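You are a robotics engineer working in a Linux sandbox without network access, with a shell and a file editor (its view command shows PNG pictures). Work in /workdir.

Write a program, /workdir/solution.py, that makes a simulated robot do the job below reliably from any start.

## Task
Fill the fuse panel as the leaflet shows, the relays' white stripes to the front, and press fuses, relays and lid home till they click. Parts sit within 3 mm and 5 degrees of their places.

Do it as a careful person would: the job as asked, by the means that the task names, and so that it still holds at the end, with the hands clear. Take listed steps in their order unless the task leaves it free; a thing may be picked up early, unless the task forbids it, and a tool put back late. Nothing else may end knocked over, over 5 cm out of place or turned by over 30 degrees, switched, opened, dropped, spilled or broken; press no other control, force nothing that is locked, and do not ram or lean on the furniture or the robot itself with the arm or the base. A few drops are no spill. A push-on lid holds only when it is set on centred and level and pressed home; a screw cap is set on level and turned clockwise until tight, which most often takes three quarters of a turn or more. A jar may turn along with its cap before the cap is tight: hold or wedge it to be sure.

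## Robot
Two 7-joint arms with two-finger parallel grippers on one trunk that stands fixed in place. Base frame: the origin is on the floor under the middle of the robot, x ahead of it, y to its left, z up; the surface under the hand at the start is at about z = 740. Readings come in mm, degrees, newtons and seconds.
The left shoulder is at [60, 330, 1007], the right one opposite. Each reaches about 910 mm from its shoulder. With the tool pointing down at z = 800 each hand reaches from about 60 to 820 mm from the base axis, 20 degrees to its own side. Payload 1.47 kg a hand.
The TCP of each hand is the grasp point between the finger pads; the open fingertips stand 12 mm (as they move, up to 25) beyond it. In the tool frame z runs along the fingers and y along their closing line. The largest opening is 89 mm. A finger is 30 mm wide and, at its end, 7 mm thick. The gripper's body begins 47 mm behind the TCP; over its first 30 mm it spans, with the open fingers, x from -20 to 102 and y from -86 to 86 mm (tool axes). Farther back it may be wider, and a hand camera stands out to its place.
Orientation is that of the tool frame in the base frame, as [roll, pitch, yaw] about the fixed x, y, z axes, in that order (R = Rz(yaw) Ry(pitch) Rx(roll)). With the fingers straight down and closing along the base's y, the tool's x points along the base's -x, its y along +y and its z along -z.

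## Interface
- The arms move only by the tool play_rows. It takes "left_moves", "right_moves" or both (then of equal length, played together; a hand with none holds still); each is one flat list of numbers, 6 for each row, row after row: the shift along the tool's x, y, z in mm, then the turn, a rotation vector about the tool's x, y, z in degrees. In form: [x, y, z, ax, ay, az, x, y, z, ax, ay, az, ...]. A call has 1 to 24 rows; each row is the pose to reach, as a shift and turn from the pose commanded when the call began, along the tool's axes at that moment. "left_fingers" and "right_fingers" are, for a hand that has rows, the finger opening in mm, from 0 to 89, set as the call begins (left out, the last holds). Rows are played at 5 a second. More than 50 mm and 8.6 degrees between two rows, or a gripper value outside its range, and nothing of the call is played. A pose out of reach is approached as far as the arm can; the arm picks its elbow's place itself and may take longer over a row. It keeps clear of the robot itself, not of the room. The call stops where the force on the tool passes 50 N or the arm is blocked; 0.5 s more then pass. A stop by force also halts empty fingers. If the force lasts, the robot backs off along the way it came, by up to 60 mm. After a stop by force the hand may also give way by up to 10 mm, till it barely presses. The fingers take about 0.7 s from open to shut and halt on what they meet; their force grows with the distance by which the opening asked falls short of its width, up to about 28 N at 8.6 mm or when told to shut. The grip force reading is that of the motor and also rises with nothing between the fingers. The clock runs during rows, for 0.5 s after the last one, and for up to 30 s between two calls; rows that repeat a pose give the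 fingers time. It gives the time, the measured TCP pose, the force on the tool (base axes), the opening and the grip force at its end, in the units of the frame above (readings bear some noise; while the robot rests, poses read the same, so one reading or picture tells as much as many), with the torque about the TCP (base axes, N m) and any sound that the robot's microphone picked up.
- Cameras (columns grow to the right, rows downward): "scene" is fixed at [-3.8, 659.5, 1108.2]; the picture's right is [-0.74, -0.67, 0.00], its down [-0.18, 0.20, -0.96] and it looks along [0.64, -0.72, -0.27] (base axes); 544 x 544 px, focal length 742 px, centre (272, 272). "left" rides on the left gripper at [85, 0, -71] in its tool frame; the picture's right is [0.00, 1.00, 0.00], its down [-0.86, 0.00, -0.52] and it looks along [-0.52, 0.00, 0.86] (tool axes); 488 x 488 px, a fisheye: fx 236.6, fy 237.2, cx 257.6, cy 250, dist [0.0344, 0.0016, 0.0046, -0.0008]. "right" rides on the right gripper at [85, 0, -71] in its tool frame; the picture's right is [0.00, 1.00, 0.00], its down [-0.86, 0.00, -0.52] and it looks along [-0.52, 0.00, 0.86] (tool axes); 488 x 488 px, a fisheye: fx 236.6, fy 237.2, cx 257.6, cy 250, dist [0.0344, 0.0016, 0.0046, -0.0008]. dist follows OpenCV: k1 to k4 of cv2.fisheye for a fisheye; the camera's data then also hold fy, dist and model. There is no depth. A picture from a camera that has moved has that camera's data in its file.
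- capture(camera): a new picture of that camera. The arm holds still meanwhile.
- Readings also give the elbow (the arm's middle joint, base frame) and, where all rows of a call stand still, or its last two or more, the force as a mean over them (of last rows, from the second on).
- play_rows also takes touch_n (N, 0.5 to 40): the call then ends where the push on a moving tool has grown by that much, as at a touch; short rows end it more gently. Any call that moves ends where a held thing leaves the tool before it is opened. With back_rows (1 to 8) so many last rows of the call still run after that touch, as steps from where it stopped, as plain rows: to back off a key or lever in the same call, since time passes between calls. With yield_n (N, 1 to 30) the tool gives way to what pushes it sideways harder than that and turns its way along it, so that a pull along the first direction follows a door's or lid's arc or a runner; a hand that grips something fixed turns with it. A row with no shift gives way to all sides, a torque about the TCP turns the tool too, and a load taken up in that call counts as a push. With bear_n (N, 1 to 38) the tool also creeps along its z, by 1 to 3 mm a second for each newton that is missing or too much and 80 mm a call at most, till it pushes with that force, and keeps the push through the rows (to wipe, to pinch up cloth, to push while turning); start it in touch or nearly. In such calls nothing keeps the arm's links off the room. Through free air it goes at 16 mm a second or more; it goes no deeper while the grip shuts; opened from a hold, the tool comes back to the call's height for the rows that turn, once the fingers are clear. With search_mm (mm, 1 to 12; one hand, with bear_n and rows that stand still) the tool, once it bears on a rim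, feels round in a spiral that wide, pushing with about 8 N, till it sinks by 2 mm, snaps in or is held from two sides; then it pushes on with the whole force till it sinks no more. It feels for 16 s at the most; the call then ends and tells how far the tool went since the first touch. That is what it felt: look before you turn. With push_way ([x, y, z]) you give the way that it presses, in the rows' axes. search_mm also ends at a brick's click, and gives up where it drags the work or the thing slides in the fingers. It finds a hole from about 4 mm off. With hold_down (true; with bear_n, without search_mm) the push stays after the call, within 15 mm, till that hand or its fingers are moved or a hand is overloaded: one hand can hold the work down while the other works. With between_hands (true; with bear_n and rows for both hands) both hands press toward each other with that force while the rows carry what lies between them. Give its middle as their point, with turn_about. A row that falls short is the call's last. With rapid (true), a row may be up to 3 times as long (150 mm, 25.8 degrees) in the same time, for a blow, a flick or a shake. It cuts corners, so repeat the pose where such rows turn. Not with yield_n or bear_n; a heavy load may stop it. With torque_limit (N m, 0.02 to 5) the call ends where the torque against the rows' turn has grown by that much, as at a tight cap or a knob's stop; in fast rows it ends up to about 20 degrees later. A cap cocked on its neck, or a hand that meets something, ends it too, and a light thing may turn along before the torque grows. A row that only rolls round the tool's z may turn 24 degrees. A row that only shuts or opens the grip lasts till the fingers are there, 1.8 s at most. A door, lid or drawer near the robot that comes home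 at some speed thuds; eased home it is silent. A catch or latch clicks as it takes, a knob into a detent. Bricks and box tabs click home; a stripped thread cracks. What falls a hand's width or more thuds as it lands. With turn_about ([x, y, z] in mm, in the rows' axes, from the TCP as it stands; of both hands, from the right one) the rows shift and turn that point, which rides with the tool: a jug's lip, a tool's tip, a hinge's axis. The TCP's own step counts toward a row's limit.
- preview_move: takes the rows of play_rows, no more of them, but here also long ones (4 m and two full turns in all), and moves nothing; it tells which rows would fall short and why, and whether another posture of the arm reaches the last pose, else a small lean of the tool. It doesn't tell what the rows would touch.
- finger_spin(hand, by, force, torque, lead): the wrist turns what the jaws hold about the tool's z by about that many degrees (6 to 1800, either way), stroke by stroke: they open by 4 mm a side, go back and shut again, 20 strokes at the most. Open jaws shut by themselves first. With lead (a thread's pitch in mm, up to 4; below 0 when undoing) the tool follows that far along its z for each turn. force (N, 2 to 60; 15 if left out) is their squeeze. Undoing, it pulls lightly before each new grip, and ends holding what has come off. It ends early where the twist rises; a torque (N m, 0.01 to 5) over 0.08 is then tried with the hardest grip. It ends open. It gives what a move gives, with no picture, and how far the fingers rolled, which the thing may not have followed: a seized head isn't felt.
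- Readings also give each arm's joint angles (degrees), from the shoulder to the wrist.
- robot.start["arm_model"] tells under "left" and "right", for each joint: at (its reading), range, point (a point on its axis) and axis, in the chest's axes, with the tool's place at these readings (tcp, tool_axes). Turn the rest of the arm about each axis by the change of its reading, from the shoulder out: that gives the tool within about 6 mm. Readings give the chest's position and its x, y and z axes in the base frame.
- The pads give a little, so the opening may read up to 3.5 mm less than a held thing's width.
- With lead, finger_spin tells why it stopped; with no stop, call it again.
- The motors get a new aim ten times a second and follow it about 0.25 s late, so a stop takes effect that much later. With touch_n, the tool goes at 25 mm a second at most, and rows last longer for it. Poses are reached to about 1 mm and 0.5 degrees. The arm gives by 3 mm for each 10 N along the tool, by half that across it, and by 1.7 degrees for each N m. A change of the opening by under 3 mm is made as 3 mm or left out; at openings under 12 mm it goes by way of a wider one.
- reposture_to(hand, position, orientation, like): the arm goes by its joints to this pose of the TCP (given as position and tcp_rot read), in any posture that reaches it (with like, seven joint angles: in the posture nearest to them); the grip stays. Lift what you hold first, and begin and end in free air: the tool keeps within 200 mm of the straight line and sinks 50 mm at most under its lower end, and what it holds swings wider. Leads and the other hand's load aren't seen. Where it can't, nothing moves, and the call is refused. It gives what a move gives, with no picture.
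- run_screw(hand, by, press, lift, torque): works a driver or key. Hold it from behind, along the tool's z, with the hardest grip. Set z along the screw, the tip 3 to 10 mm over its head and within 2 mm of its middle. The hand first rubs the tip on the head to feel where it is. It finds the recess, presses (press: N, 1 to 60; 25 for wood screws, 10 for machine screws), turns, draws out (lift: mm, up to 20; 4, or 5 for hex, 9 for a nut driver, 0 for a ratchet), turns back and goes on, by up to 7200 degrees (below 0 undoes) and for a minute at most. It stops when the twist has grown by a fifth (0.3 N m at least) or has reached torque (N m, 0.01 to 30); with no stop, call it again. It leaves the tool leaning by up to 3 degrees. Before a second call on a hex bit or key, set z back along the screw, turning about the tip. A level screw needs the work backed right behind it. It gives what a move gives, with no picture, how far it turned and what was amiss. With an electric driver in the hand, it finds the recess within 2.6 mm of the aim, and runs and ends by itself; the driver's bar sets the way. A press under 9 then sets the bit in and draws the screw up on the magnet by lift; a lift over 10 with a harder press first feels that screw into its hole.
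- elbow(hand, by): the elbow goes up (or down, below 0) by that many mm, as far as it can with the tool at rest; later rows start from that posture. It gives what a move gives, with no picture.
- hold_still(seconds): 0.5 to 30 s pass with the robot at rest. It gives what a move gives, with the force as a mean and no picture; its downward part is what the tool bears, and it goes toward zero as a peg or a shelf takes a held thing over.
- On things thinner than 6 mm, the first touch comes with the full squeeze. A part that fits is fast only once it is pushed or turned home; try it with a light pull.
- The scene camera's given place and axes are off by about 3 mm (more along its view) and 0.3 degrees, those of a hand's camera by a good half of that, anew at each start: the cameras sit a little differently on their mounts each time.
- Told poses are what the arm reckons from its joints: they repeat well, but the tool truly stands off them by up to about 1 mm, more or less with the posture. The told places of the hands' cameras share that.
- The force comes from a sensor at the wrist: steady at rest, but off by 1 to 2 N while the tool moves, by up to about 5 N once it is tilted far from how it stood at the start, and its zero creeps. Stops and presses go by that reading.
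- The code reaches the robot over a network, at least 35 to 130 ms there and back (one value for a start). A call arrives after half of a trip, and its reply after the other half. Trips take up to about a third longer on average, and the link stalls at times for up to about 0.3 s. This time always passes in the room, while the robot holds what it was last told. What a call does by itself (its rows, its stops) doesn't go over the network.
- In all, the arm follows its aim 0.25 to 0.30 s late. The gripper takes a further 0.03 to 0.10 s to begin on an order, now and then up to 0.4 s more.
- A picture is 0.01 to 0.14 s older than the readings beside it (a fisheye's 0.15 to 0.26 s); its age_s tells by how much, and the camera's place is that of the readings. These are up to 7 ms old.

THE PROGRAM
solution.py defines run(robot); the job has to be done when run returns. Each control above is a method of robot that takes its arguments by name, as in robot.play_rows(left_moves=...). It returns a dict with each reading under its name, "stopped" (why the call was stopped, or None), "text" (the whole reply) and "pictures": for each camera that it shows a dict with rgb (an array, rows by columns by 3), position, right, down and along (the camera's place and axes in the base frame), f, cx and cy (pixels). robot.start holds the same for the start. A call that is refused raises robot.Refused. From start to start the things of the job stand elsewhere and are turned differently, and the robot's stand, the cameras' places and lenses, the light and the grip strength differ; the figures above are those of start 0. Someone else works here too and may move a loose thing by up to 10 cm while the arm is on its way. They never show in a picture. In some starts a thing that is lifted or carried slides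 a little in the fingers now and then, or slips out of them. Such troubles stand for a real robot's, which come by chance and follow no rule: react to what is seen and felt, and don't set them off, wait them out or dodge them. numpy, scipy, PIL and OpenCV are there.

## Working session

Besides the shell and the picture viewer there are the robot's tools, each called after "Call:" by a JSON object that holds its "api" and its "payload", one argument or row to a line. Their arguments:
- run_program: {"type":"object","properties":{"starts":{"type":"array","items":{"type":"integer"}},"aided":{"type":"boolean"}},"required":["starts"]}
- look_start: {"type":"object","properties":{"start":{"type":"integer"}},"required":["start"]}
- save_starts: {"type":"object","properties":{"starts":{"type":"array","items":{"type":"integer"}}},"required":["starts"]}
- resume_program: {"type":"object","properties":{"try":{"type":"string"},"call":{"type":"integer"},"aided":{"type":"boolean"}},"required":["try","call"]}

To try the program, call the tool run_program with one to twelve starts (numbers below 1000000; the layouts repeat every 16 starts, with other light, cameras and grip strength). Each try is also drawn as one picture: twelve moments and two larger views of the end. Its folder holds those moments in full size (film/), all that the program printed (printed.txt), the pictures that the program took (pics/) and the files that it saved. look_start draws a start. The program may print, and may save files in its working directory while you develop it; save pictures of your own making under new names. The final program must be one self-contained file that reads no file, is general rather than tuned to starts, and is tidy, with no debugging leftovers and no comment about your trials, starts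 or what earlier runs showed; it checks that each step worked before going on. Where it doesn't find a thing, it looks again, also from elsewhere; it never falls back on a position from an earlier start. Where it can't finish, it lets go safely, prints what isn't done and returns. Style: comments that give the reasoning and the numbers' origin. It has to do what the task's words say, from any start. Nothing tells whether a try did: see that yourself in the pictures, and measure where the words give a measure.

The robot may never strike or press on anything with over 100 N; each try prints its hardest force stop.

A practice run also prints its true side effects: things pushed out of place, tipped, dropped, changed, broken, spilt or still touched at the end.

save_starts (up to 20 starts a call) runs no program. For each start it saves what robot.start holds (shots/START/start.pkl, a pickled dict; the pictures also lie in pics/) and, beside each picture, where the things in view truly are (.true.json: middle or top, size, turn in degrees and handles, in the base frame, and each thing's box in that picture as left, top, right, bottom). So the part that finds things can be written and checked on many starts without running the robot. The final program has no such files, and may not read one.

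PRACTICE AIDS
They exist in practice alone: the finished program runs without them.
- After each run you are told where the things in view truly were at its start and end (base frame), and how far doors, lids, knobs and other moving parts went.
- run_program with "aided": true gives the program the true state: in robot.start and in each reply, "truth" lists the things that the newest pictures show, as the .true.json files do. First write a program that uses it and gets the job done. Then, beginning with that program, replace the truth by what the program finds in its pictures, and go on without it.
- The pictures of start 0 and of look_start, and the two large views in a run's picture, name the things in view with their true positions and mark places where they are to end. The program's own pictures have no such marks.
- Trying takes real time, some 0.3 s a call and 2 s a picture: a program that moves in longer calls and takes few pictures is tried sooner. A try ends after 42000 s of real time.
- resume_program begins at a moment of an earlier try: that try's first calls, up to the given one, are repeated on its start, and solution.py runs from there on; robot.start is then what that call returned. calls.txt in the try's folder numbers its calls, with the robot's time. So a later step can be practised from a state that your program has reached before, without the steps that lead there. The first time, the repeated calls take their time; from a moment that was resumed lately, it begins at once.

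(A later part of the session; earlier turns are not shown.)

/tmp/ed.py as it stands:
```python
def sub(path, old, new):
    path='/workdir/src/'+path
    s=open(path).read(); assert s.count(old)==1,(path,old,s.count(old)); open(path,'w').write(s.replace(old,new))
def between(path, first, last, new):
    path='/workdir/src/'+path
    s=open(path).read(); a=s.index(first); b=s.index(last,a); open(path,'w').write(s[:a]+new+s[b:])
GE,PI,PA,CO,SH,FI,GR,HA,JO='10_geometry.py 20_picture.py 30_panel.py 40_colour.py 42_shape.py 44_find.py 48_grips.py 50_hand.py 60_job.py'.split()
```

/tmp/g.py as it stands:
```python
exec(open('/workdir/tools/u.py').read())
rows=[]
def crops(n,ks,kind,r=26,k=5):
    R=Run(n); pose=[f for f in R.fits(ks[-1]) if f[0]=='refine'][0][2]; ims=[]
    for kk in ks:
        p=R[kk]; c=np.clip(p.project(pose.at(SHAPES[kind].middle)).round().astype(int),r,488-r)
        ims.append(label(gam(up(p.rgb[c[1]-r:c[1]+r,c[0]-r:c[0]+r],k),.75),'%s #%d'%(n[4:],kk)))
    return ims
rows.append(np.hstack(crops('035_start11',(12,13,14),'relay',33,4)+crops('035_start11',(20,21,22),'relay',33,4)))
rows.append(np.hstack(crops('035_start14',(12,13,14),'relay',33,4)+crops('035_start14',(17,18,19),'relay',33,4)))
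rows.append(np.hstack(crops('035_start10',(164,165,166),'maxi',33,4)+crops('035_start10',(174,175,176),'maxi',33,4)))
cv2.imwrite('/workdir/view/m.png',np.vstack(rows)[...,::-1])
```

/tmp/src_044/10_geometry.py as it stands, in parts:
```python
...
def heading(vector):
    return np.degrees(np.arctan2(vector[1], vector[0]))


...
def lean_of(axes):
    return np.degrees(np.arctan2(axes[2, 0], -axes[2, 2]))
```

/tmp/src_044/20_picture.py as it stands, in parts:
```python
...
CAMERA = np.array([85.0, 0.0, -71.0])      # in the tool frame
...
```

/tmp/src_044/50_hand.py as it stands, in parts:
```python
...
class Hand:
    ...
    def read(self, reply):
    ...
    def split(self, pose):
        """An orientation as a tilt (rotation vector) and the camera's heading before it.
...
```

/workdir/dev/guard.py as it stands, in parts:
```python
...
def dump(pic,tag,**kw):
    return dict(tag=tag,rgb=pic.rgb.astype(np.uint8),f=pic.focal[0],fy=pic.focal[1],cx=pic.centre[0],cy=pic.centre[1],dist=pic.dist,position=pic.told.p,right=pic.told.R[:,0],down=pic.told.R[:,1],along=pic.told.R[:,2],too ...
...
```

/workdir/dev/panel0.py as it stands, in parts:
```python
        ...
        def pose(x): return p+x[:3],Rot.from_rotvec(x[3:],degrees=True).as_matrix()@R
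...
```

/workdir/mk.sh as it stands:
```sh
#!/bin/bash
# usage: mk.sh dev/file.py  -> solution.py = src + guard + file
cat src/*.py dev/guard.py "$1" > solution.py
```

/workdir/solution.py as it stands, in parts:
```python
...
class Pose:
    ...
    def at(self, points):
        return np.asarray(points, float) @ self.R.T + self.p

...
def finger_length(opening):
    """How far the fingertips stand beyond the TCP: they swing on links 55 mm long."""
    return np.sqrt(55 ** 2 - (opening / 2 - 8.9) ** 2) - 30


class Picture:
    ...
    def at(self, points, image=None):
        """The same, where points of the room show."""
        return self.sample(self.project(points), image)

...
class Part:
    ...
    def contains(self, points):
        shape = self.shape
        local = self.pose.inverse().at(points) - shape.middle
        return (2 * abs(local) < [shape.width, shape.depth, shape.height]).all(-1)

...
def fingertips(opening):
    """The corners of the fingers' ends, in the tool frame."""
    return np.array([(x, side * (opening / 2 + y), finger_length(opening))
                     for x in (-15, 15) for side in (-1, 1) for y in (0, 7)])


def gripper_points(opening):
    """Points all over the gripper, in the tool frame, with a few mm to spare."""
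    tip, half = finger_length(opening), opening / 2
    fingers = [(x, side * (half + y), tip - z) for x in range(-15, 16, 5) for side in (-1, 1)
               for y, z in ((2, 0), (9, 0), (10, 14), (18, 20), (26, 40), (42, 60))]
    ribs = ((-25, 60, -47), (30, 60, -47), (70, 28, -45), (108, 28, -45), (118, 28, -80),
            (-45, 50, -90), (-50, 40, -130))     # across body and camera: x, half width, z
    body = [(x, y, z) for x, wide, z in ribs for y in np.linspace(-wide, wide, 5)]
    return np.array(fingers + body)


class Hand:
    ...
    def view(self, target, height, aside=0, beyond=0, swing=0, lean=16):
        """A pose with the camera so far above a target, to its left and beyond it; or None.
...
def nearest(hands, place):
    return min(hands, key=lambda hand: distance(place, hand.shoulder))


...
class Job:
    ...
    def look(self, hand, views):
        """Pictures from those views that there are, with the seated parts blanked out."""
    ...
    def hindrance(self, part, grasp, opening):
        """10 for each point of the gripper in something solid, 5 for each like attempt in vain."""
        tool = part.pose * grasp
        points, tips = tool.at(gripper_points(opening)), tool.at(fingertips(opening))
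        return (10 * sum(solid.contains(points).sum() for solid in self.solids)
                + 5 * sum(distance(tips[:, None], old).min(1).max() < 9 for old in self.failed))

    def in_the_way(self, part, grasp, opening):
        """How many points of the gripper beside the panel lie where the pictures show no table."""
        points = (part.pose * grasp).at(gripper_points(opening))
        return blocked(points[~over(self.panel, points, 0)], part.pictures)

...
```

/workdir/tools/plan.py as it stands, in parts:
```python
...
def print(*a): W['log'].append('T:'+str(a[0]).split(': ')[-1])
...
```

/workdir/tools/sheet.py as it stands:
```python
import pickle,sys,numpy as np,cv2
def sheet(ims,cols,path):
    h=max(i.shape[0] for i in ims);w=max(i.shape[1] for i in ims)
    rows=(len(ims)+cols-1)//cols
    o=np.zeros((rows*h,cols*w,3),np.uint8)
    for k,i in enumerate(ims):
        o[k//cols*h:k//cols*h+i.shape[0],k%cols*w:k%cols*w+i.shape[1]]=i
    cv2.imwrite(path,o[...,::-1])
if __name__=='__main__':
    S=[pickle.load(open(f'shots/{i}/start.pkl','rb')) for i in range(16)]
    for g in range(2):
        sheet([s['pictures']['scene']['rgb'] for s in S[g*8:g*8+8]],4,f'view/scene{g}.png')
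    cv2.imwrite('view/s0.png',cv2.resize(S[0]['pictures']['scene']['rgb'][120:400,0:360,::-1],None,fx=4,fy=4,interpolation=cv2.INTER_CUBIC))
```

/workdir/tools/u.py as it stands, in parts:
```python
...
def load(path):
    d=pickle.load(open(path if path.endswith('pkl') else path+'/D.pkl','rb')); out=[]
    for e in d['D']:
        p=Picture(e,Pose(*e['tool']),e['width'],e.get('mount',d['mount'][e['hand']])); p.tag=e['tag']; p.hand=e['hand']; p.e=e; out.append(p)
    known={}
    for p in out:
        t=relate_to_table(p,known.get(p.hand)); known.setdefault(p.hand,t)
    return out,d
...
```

```bash
cd /workdir; cat dev/main.py; echo ------; cat dev/stress.py; ls dev; ls runs | tail -70 | tr '\n' ' '; df -h . | tail -1
```

```text
# ---- dev tracing
import sys, os, traceback
_LOG=[]; _G={}
_print=print
def _say(*a):
    r=_G.get('r')
    with open('trace.txt','a') as f: _print('[%d %.0fs]'%(r.n,r.last['time_s']) if r else '',*a,file=f)
def print(*a): _say('>>>',*a)
def _truth(kind,colour,near):
    r=_G['r']
    T=[t for t in (r.truth or []) if (t['name'].startswith(colour+' '+kind) if kind!='lid' else 'lid' in t['name'])]
    return min(T,key=lambda t:np.linalg.norm(np.array(t['centre'])-near)) if T else None
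def _cmp(part,pose=None):
    pose=pose or part.pose; sh=part.shape
    c=pose.at(UP*((sh.height-sh.pins)/2 if part.kind!='lid' else 32)); t=_truth(part.kind,part.colour,c)
    return 'at %s yaw %.0f tilt %.0f'%(fm(c),pose.yaw,np.degrees(np.arccos(np.clip(pose.R[2,2],-1,1))))+(' | err %s yaw %s tilt %s'%(fm(c-t['centre']),t['yaw'],t['tilt']) if t else '')
def _wrap(owner,name,after=None,before=None):
    f=owner[name] if isinstance(owner,dict) else getattr(owner,name)
    def g(*a,**k):
        if before: before(*a,**k)
        o=f(*a,**k)
        if after: after(o,*a,**k)
        return o
    if isinstance(owner,dict): owner[name]=g
    else: setattr(owner,name,g)
def _pic(p,h):
    r=_G['r']; _G['T']=r.truth; p.k=_G['k']=_G.get('k',-1)+1
    tag='>'.join([f.name for f in traceback.extract_stack() if f.name in ('survey','prepare','inspect','pick','measure','seat','look_round','raise_fuse','verify','press_home')][-2:])
    e=dump(p,tag,hand=h.name,width=h.width,q=h.joints,truth=r.truth,mount=h.mount.copy(),table=h.table,call=r.n,step=_G.get('step'),load=h.load and (h.load.pose.p,h.load.pose.R),panel=h.panel and (h.panel.p,h.panel.R))
    e['rgb']=cv2.imencode('.png',e['rgb'])[1].tobytes()
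    with open('P.pkl','ab') as f: pickle.dump(e,f)
def _search(o,shape,pictures,colour,guess,*a,**k):
    _G.setdefault('sc',[]).append('%.1f'%(WEIGHTS@o[1]))
    with open('S.pkl','ab') as f: pickle.dump((_G['k'],'search',(guess.p,guess.R),(o[0].p,o[0].R),float(WEIGHTS@o[1])),f)
def _refine(o,shape,pictures,pose,prior,*a,**k):
    with open('S.pkl','ab') as f: pickle.dump((_G['k'],'refine',(prior.p,prior.R),(o.p,o.R),0),f)
def _sc(): s=_G.get('sc',[]); _G['sc']=[]; return '('+' '.join(s if len(s)<4 else sorted(s)[:-3:-1])+')'
def _install(job,*step): _G['step']=step; _say('=====',*step)
def _measure0(h,d): _G['was']=h.load.pose
def _measure(o,h,d):
    w,n=_G['was'],h.load.pose; tip=-UP*h.load.shape.pins
    _say('measure #%d'%_G['k'],_sc(),'tip moved',fm(n.at(tip)-w.at(tip)),'turn',fm(turn_vector(n.R@w.R.T)),_cmp(h.load,h.pose*n))
def _press0(h,goal,*a): _G['trace']=[]; _G['goal']=goal; _G['f0']=None
def _play(o,h,poses,*a,**k):
    if 'trace' in _G:
        if _G['f0'] is None: _G['f0']=h.force
        _G['trace'].append((h.pose.p-_G['goal'].p,h.force-_G['f0']))
    x=extra(h); st=[l for l in h.text.split('\n') if l.startswith('stops so far')]
    if st and st[0].split('hardest')[-1]!=_G.get('stops') and 'hardest' in st[0]: _G['stops']=st[0].split('hardest')[-1]; _say('   #',st[0][:150],[f.name for f in traceback.extract_stack()][-7:-2])
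    if x and 'as much as was asked' not in x and not ('snap' in x and 'trace' in _G): _say('   !',h.name,x,'at',fm(h.pose.p,0),'lean %.0f head %.0f'%(lean_of(h.pose.R),h.pose.yaw),'q',fm(h.joints,0),'elbow',fm(_G['r'].last[h.name+'_elbow'],0))
def _press(o,h,goal,*a):
    T=_G.pop('trace'); i=[k for k,t in enumerate(T) if t[1][2]>1.8]; i=i[0] if i else len(T)-1
    _say('press','CLICK' if h.clicked else 'in' if o[1] else 'miss','xy',fm(T[i][0][:2]),'|',' '.join('%.1f/%.0f'%(p[2],F[2]) for p,F in T[i:i+5]+T[i+6:-2:3]+[max(T,key=lambda t:t[1][2])]),'side %.1f'%max(np.hypot(*F[:2]) for p,F in T),'drift %.1f'%max(np.hypot(*(p-T[i][0])[:2]) for p,F in T[i:]),_st(goal.p))
def _st(near):
    t=_truth(*_G['step'][:2],near); return 'true %s t%s'%(fm(t['centre'],0),t['tilt']) if t else ''
_wrap(Hand,'picture',_pic); _wrap(Hand,'play',_play); _wrap(globals(),'search',_search); _wrap(globals(),'refine',_refine)
_wrap(Hand,'calibrate',lambda o,h,*a:_say('calib',o,h.name,fm(h.mount,2),fm(h.panel.p),'%.2f'%h.panel.yaw))
_wrap(globals(),'examine',lambda o,ps,k,c,spot,pn:_say('examine',[p.k for p in ps],fm(spot[:2],0),_sc(),'sure %.2f'%o[0],_cmp(o[1])))
_wrap(Hand,'resisted',lambda o,h:_say('  resists',o))
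_wrap(Job,'push_home',None,lambda *a:_say('push_home'))
_wrap(Job,'survey',None,lambda job,n:_say('survey',n))
_wrap(Job,'install',None,_install); _wrap(Hand,'measure',_measure,_measure0); _wrap(Hand,'press',_press,_press0); _wrap(Hand,'read',lambda o,h,reply:setattr(h,'text',reply['text']))
_wrap(Job,'pick',lambda o,job,h,part,g,*a:_say('picked #%d'%_G['k'],h.name,'lean %.0f'%lean_of(h.pose.R),'head %.0f'%h.pose.yaw,_sc(),'w',h.width,_cmp(part),'q',fm(h.joints,0)))
_wrap(Job,'put_down',lambda o,job,h,spot,axes:_say('put down',fm(spot[:2],0),'lean %.0f'%lean_of(axes),'head %.0f'%heading(axes[:,0]),'q',fm(h.joints,0)))
def _fp(o,p,pose):
    if _G.get('step') and traceback.extract_stack()[-3].name=='seat': _say('  panel #%d'%_G['k'],o and (fm(o.at([*_G['step'][2:],0])-pose.at([*_G['step'][2:],0])),round(o.yaw-pose.yaw,2)))
_wrap(globals(),'fit_panel',_fp)
_rec=Job.recover
def _recover(job):
    for h in job.hands:
        if h.lost_at is not None: _say('  lost at',fm(h.lost_at,0),h.name,extra(h))
    _rec(job)
Job.recover=_recover
_run=run
def run(robot):
    _G['r']=Guard(robot,4000,3300); t0=time.time()
    try: _run(_G['r'])
    except BaseException: _say(traceback.format_exc()[-700:]); raise
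    finally: _say('end real %.0f'%(time.time()-t0),'pictures',_G.get('k'),'step',_G.get('step'))
SKIP=[]
_inst=Job.install
def _install2(job,*step):
    if step[:2] in SKIP or step[0] in SKIP: return
    _inst(job,*step)
Job.install=_install2
_call=Hand.call
def _call2(h,control,**k):
    try: _call(h,control,**k)
    except Trouble as t: _say('   refused',control,h.name,str(t)[-50:],'at',fm(h.pose.p,0),'q',fm(h.joints,0)); raise
Hand.call=_call2
_wrap(Job,'free_up',None,lambda job,part:_say('free_up'))
_wrap(Job,'shift_fuse',None,lambda job,*a:_say('shift_fuse'))
------

# ---- stress: let go of some parts once near the panel
_rng=np.random.default_rng(); _DROP={}
_seat=Job.seat
def _seat2(job,hand,x,y,doubt):
    step=_G['step']
    if step[0]!='lid' and not _DROP.get(step) and (step[0]!='blade' or _rng.random()<.45):
        _DROP[step]=True; load=hand.load; u=_rng.random()
        porch=job.porch(hand,x); hover=(home_of(load.kind,x,y,hand.panel)*load.pose.inverse()).moved(UP*(GRIPS[load.kind].entry+14))
        top=hand.raised(hover)
        if u<.7: how='approach'; goal=Pose(porch.p+_rng.uniform(.35,1)*(top.p-porch.p),porch.R)
        elif u<.85: how='hover'; goal=hover
        else: how='lift'; goal=hand.pose.moved(UP*_rng.uniform(0,30))
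        hand.travel(goal)
        hand.lost_at=hand.pose.at(load.middle); hand.load=None
        hand.grip(hand.width+5); hand.play([hand.pose.moved(UP*z) for z in (10,20,30,30)]); hand.grip(0)
        raise Trouble('DROP '+how)
    _DROP[step]=True
    return _seat(job,hand,x,y,doubt)
Job.seat=_seat2
_inst3=Job.install
def _install3(job,*step):
    r=_G['r']; r.calls=r.n+650
    _inst3(job,*step)
Job.install=_install3
def run(robot):
    _G['r']=Guard(robot,7000,4200); t0=time.time()
    try: _run(_G['r'])
    except BaseException: _say(traceback.format_exc()[-700:]); raise
    finally: _say('end real %.0f'%(time.time()-t0),'pictures',_G.get('k'),'step',_G.get('step'))
base.py
cam.py
e1.py
e10.py
e11.py
e12.py
e2.py
e3.py
e4.py
e5.py
e6.py
e7.py
e8.py
e9.py
guard.py
main.py
near.py
panel0.py
settle.py
stress.py
stress_lid.py
037_start0 038_start200 038_start201 038_start202 038_start203 038_start204 038_start205 038_start206 038_start207 039_start300 039_start301 039_start302 039_start303 039_start304 039_start305 039_start306 039_start307 040_start320 040_start323 040_start326 040_start327 040_start330 040_start331 041_start336 041_start338 041_start341 041_start342 041_start345 041_start349 042_start400 042_start401 042_start402 042_start403 042_start404 042_start405 042_start406 042_start407 043_start402 043_start408 043_start409 043_start410 043_start411 043_start412 043_start413 043_start414 043_start415 044_start504 044_start505 044_start506 044_start507 044_start508 044_start509 044_start510 044_start511 044_start512 044_start513 044_start514 044_start515 045_start516 045_start517 045_start518 045_start519 045_start528 045_start529 045_start530 045_start531 045_start532 045_start533 045_start536 045_start537 /dev/vda        252G   11G   71G  14% /
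```

```bash
cd /workdir; ls runs/045_start530/pics | grep png | awk -F_ '$1>=480 && $1<=790' | sort -n | tr '\n' ' '; cat > /tmp/v2.py <<'E'
import sys,glob,cv2,numpy as np
d=glob.glob('/workdir/runs/'+sys.argv[1])[0]; T=[]
for k in map(int,sys.argv[2:]):
    im=cv2.imread(glob.glob(d+'/pics/%03d_*.png'%k)[0])[70:400,80:410]
    im=(255*(im/255.)**.7).astype(np.uint8); im=cv2.resize(im,(412,412)); cv2.putText(im,str(k),(3,16),0,.6,(0,255,255),2); T.append(im)
while len(T)%4: T.append(0*T[0])
cv2.imwrite('/tmp/o.png',np.vstack([np.hstack(T[i:i+4]) for i in range(0,len(T),4)]))
E
python3 /tmp/v2.py 045_start530 485 502 517 526 556 591 631 635 659 663 763 775
```

```text
485_right.png 492_right.png 498_right.png 502_right.png 517_right.png 526_right.png 556_right.png 573_right.png 577_right.png 581_right.png 584_right.png 587_right.png 591_right.png 607_right.png 611_right.png 614_right.png 618_right.png 631_right.png 635_right.png 659_right.png 663_right.png 686_right.png 690_right.png 714_right.png 718_right.png 750_right.png 755_right.png 759_right.png 763_right.png 775_right.png 779_right.png 
```

View /tmp/o.png

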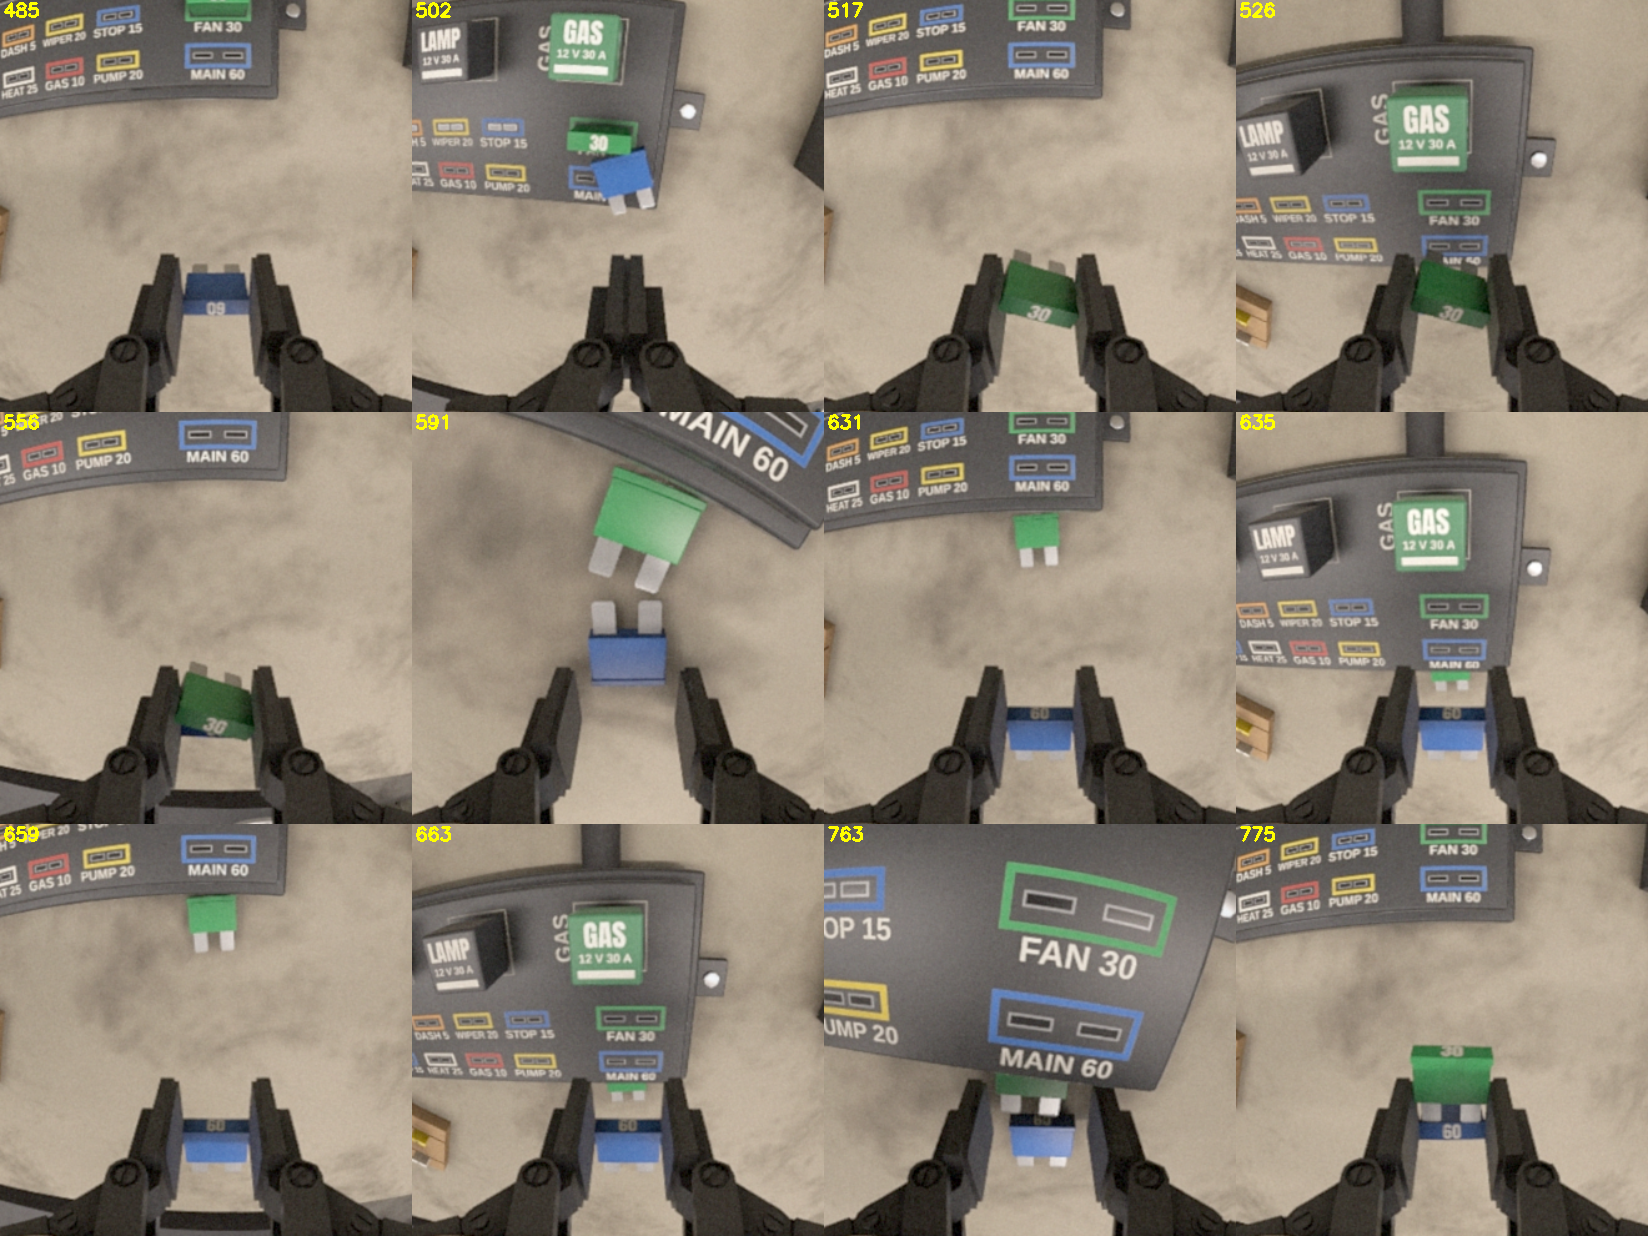

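```bash
cd /workdir; python3 /tmp/v2.py 045_start530 492 498 502 573 577 581 584 587 607 611 614 618 750 755 759 763; sed -n 486,520p runs/045_start530/calls.txt | tr '\n' ';'; echo;  sed -n 588,632p runs/045_start530/calls.txt | tr '\n' ';'
```

```text
486 717.7 s play_rows;487 718.5 s play_rows;488 719.4 s play_rows;489 720.2 s play_rows;490 721.3 s play_rows;491 722.4 s play_rows;492 723.4 s play_rows;493 724.5 s play_rows;494 725.8 s play_rows;495 727.0 s play_rows;496 730.4 s play_rows;497 736.0 s play_rows;498 737.5 s play_rows;499 739.1 s play_rows;500 740.2 s hold_still;501 740.3 s capture;502 742.9 s play_rows;503 745.6 s play_rows;504 747.4 s play_rows;505 748.7 s play_rows;506 750.4 s play_rows;507 752.2 s play_rows;508 755.8 s play_rows;509 756.8 s play_rows;510 757.7 s play_rows;511 762.8 s reposture_to;512 764.9 s play_rows;513 767.7 s play_rows;514 768.8 s play_rows;515 770.0 s play_rows;516 771.1 s hold_still;517 771.2 s capture;518 772.8 s play_rows;519 774.5 s play_rows;520 775.6 s hold_still;
588 882.4 s play_rows;589 883.3 s play_rows;590 884.2 s play_rows;591 885.0 s play_rows;592 885.9 s play_rows;593 886.7 s play_rows;594 887.6 s play_rows;595 888.7 s play_rows;596 889.7 s play_rows;597 891.0 s play_rows;598 892.7 s play_rows;599 893.8 s hold_still;600 893.9 s capture;601 895.8 s play_rows;602 897.5 s play_rows;603 898.6 s hold_still;604 898.7 s capture;605 899.9 s play_rows;606 900.7 s play_rows;607 901.6 s play_rows;608 902.5 s play_rows;609 903.4 s play_rows;610 904.2 s play_rows;611 905.1 s play_rows;612 906.0 s play_rows;613 907.0 s play_rows;614 907.9 s play_rows;615 908.8 s play_rows;616 909.6 s play_rows;617 910.5 s play_rows;618 911.4 s play_rows;619 912.2 s play_rows;620 913.0 s play_rows;621 913.9 s play_rows;622 915.0 s play_rows;623 916.0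 s play_rows;624 917.3 s play_rows;625 919.0 s play_rows;626 920.1 s hold_still;627 920.2 s capture;628 922.0 s play_rows;629 923.6 s play_rows;630 924.8 s hold_still;631 924.9 s capture;632 926.0 s play_rows;
```

View /tmp/o.png

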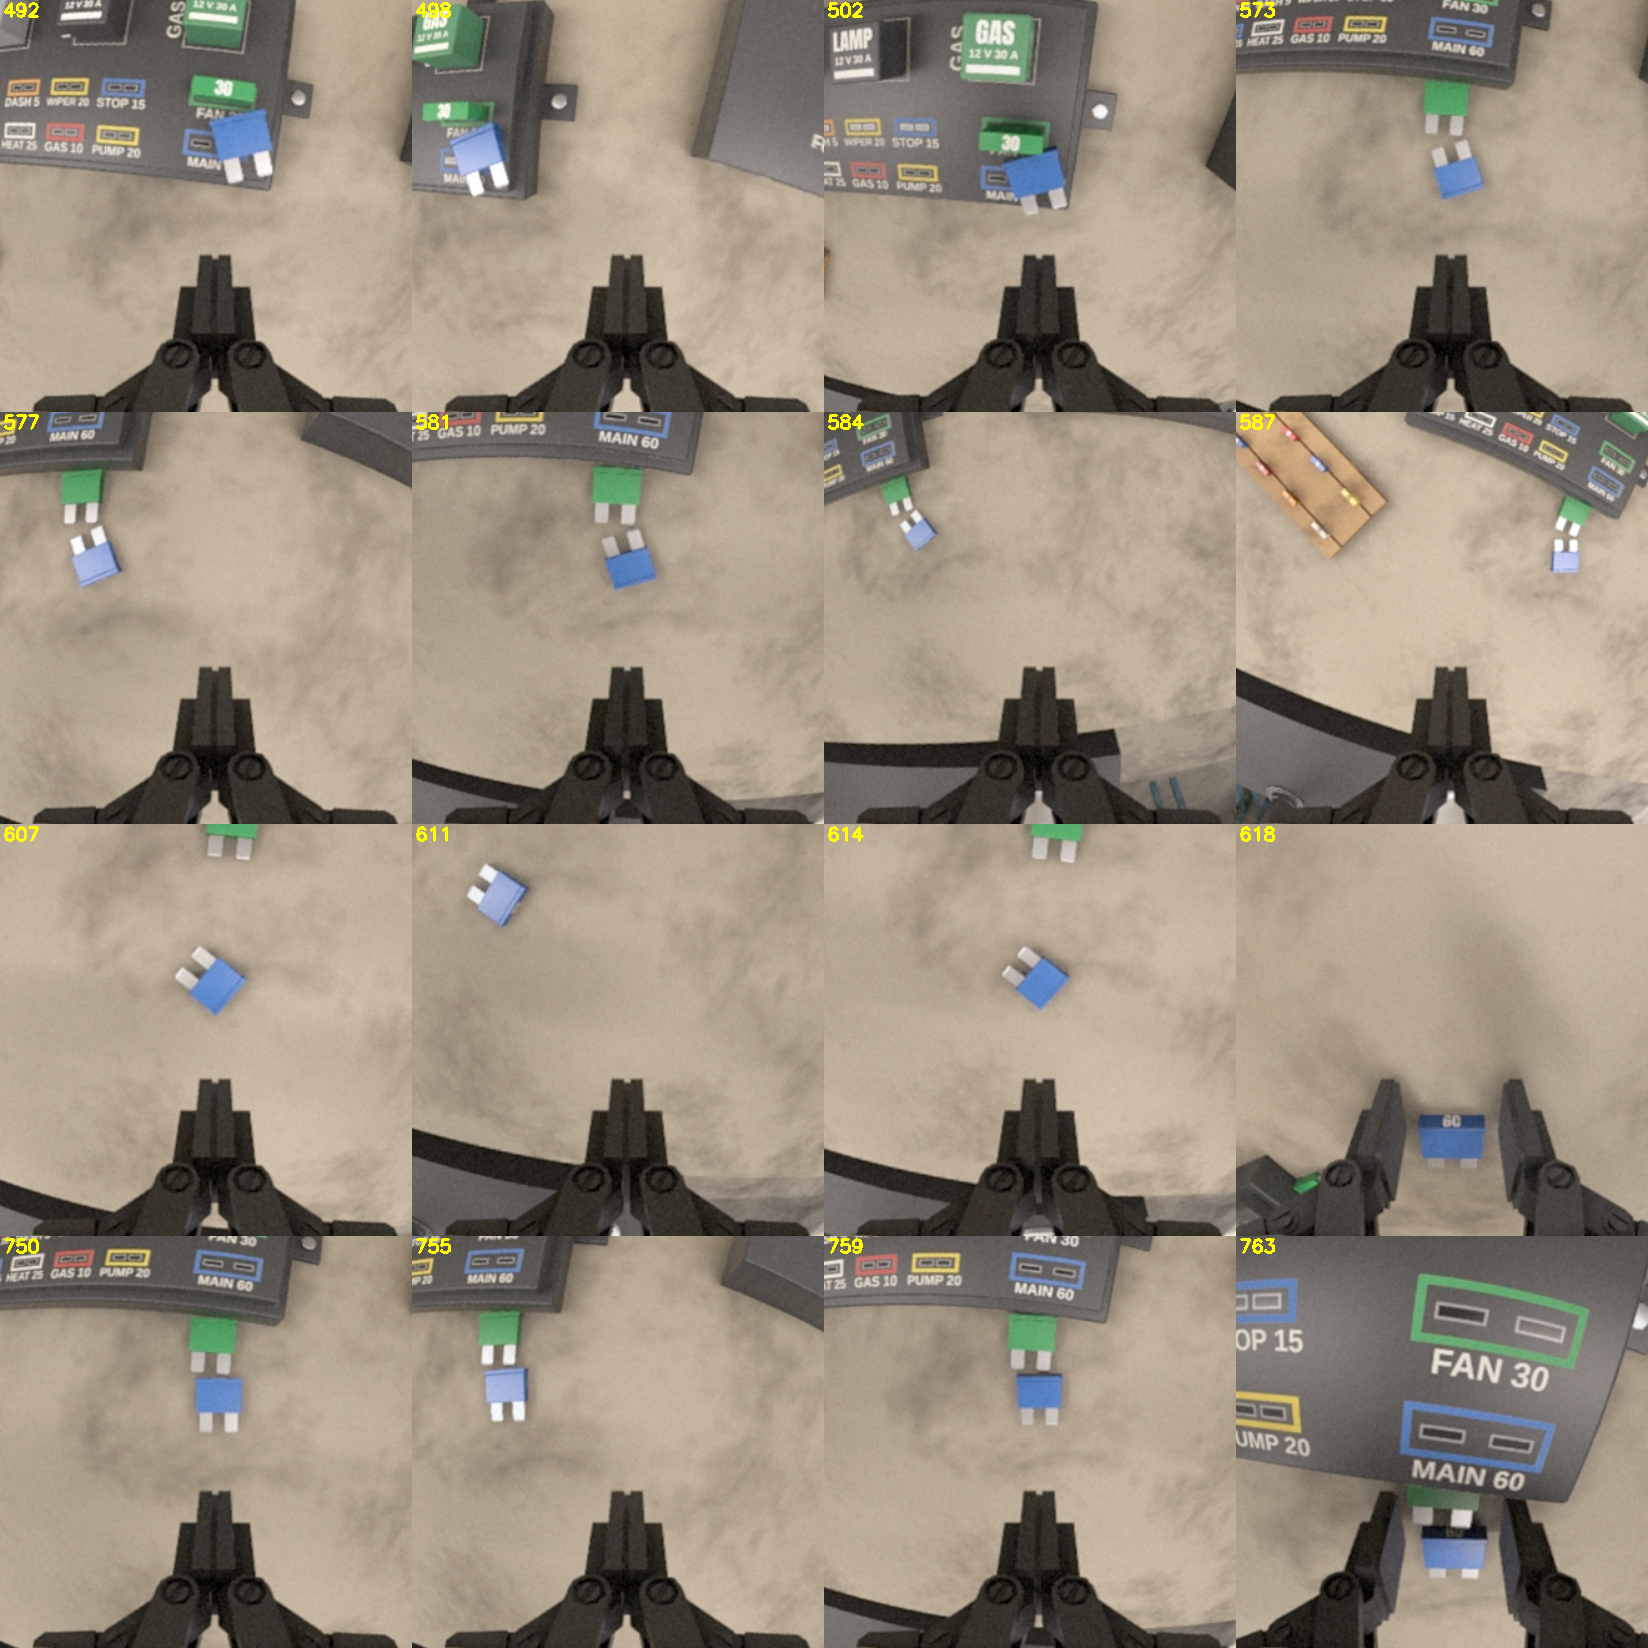

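```bash
cd /workdir; cat > /tmp/v3.py <<'E'
exec(open('/workdir/tools/u.py').read())
import json
d='/workdir/runs/045_start530'
F=sorted([f for f in glob.glob(d+'/pics/*.json') if 'scene' not in f and 'true' not in f and not f.split('/')[-1].startswith('000')],key=lambda f:int(f.split('/')[-1].split('_')[0]))
C=[l.split() for l in open(d+'/calls.txt')]
caps=[i for i,c in enumerate(C) if c[3]=='capture']
print(len(F),len(caps))
camR=np.array([[0,1,0],[-.8572,0,-.515],[-.515,0,.8572]]).T
for f,i,nxt in zip(F,caps,caps[1:]):
    k=int(f.split('/')[-1].split('_')[0])
    if k in (485,502,517,591,618,631,635,763,775):
        j=json.load(open(f)); R=np.column_stack([j['right'],j['down'],j['along']])@camR.T
        p=np.array(j['position'])-R@CAMERA
        print(k,'call',i+1,p.round(1),'lean %.1f head %.1f'%(lean_of(R),heading(R[:,0])))
        print('    ',' '.join('%s%.1f'%(C[n][3][0],float(C[n][1])-float(C[n-1][1])) for n in range(i+1,nxt)))
E
python3 /tmp/v3.py
```

```text
147 147
485 call 437 [ 496.4 -254.7  861.2] lean 9.9 head 0.3
     p1.6 p3.0 p1.0 p2.9 p1.4 h1.1
502 call 453 [ 581.  -274.   860.6] lean -0.2 head 6.0
     p5.3 p3.1 p1.9 p1.1 p1.6 p1.9 p1.4 p2.5 p1.7 p2.4 p2.7 p2.3 h1.1
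517 call 467 [ 496.4 -255.2  861.3] lean 10.0 head 0.2
     p2.8 p2.1 p3.4 p3.9 p1.9 h1.1
591 call 535 [ 496.7 -274.2  769.3] lean -0.1 head 24.6
     p1.8 p1.1 p1.6 p1.9 p1.8 p1.9 p3.1 p1.8 p2.8 p1.7 p2.2 p2.3 p1.7 h1.1
618 call 561 [ 454.4 -275.4  768.4] lean -0.1 head -119.9
     p1.7 p1.1 p1.6 p1.9 p1.9 p4.6 p1.4 p2.5 p2.3 p2.2 h1.1
631 call 573 [ 495.7 -253.7  860.4] lean 10.3 head -0.3
     p1.8 p1.4 h1.2
635 call 577 [ 609.5 -254.8  847.1] lean -0.4 head 0.1
     p1.1 p1.1 p0.9 p0.8 p0.9 p0.9 p0.8 p0.9 p0.9 p0.9 p0.8 p0.9 p0.9 p0.8 p0.9 p0.8 p0.9 p1.1 p1.0 p1.3 p1.7 h1.1
763 call 702 [ 547.  -257.1  770.1] lean -0.3 head 9.1
     p2.1 p1.0 p1.7 p1.9 p1.8 p2.3 p1.7 p2.7 p2.3 p2.2 h1.1
775 call 714 [ 496.4 -255.1  861.6] lean 9.9 head 0.0
     p1.9 p1.5 h1.1
```

```bash
cd /workdir; cat > /tmp/e1.py <<'E'
exec(open('/tmp/ed.py').read())
sub(HA,'''def gripper_points(opening):''','''def between_pads(opening):
    """Points all over the room that the fingers shut on, in the tool frame."""
    return np.array(list(product(range(-15, 16, 5), np.linspace(-.5, .5, 7) * opening,
                                 finger_length(opening) - np.array([0, 10]))))


def gripper_points(opening):''')
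sub(JO,'''        """10 for each point of the gripper in something solid, 5 for each like attempt in vain."""
        tool = part.pose * grasp
        points, tips = tool.at(gripper_points(opening)), tool.at(fingertips(opening))
        return (10 * sum(solid.contains(points).sum() for solid in self.solids)
''','''        """10 for each point of the gripper in something solid, 5 for each like attempt in vain.

        A seated part between the pads counts too, for they would pull it out.
        """
        tool = part.pose * grasp
        points, tips = tool.at(gripper_points(opening)), tool.at(fingertips(opening))
        caught = tool.at(between_pads(opening))
        return (10 * sum(solid.contains(points).sum() for solid in self.solids)
                + 10 * sum(other.contains(caught).sum() for other in self.seated)
''')
E
python3 /tmp/e1.py
cat > dev/gather.py <<'E'

# ---- gather: pictures of the panel after each part
_inst4=Job.install
def verify(job):
    parts,job.seated=job.seated,[]
    hand=nearest(job.hands,job.panel.p) if len(parts)%2 else nearest(job.hands[::-1],job.panel.p+[0,200,0])
    ps=job.look(hand,[hand.view(job.panel.at([x,-25,0]),150,lean=8) for x in (-45,45)])
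    job.seated=parts
    with open('V.pkl','ab') as f: pickle.dump(dict(n=len(parts),ks=[p.k for p in ps],empty=hand.empty,parts=[(q.pose.p,q.pose.R) for q in parts]),f)
def _install4(job,*step):
    _inst4(job,*step)
    if step[0]!='lid': verify(job)
Job.install=_install4
E
cat dev/main.py dev/gather.py > /tmp/g.py && ./mk.sh /tmp/g.py; python3 -c "import ast;ast.parse(open('solution.py').read())"; cat dev/guard.py
```

```text
# ---- development harness
import pickle, time
np.set_printoptions(precision=2,suppress=True,linewidth=200)
class Guard:
    def __init__(s,robot,calls=2500,seconds=2400):
        s._r=robot; s.start=robot.start; s.Refused=robot.Refused; s.n=0; s.calls=calls; s.end=time.time()+seconds; s.truth=robot.start.get('truth'); s.last=robot.start
    def __getattr__(s,k):
        f=getattr(s._r,k)
        def g(**kw):
            s.n+=1
            if s.n>s.calls or time.time()>s.end: raise SystemExit('budget spent')
            o=f(**kw)
            if 'truth' in o: s.truth=o['truth']
            if 'time_s' in o: s.last=o
            return o
        return g
def dump(pic,tag,**kw):
    return dict(tag=tag,rgb=pic.rgb.astype(np.uint8),f=pic.focal[0],fy=pic.focal[1],cx=pic.centre[0],cy=pic.centre[1],dist=pic.dist,position=pic.told.p,right=pic.told.R[:,0],down=pic.told.R[:,1],along=pic.told.R[:,2],tool=(pic.tool.p,pic.tool.R),**kw)
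def fm(v,d=1): return ' '.join(('%%.%df'%d)%x for x in np.ravel(v))
def extra(h): return '; '.join(l for l in h.text.split('\n') if not l.startswith(('stops so far','left_','right_','chest','time_s','left joints','right joints')))[:200]
class Rec:
    def __init__(s,robot,*hands): s.D=[]; s.r=robot; s.h=hands
    def shot(s,h,tag):
        p=h.picture(); s.D.append(dump(p,tag,hand=h.name,width=h.width,q=h.joints,truth=s.r.truth))
        pickle.dump(dict(D=s.D,mount={h.name:h.mount for h in s.h}),open('D.pkl','wb')); return p
    def tr(s,name):
        return [(t['centre'],t['yaw'],t.get('tilt')) for t in s.r.truth if t['name']==name]
```

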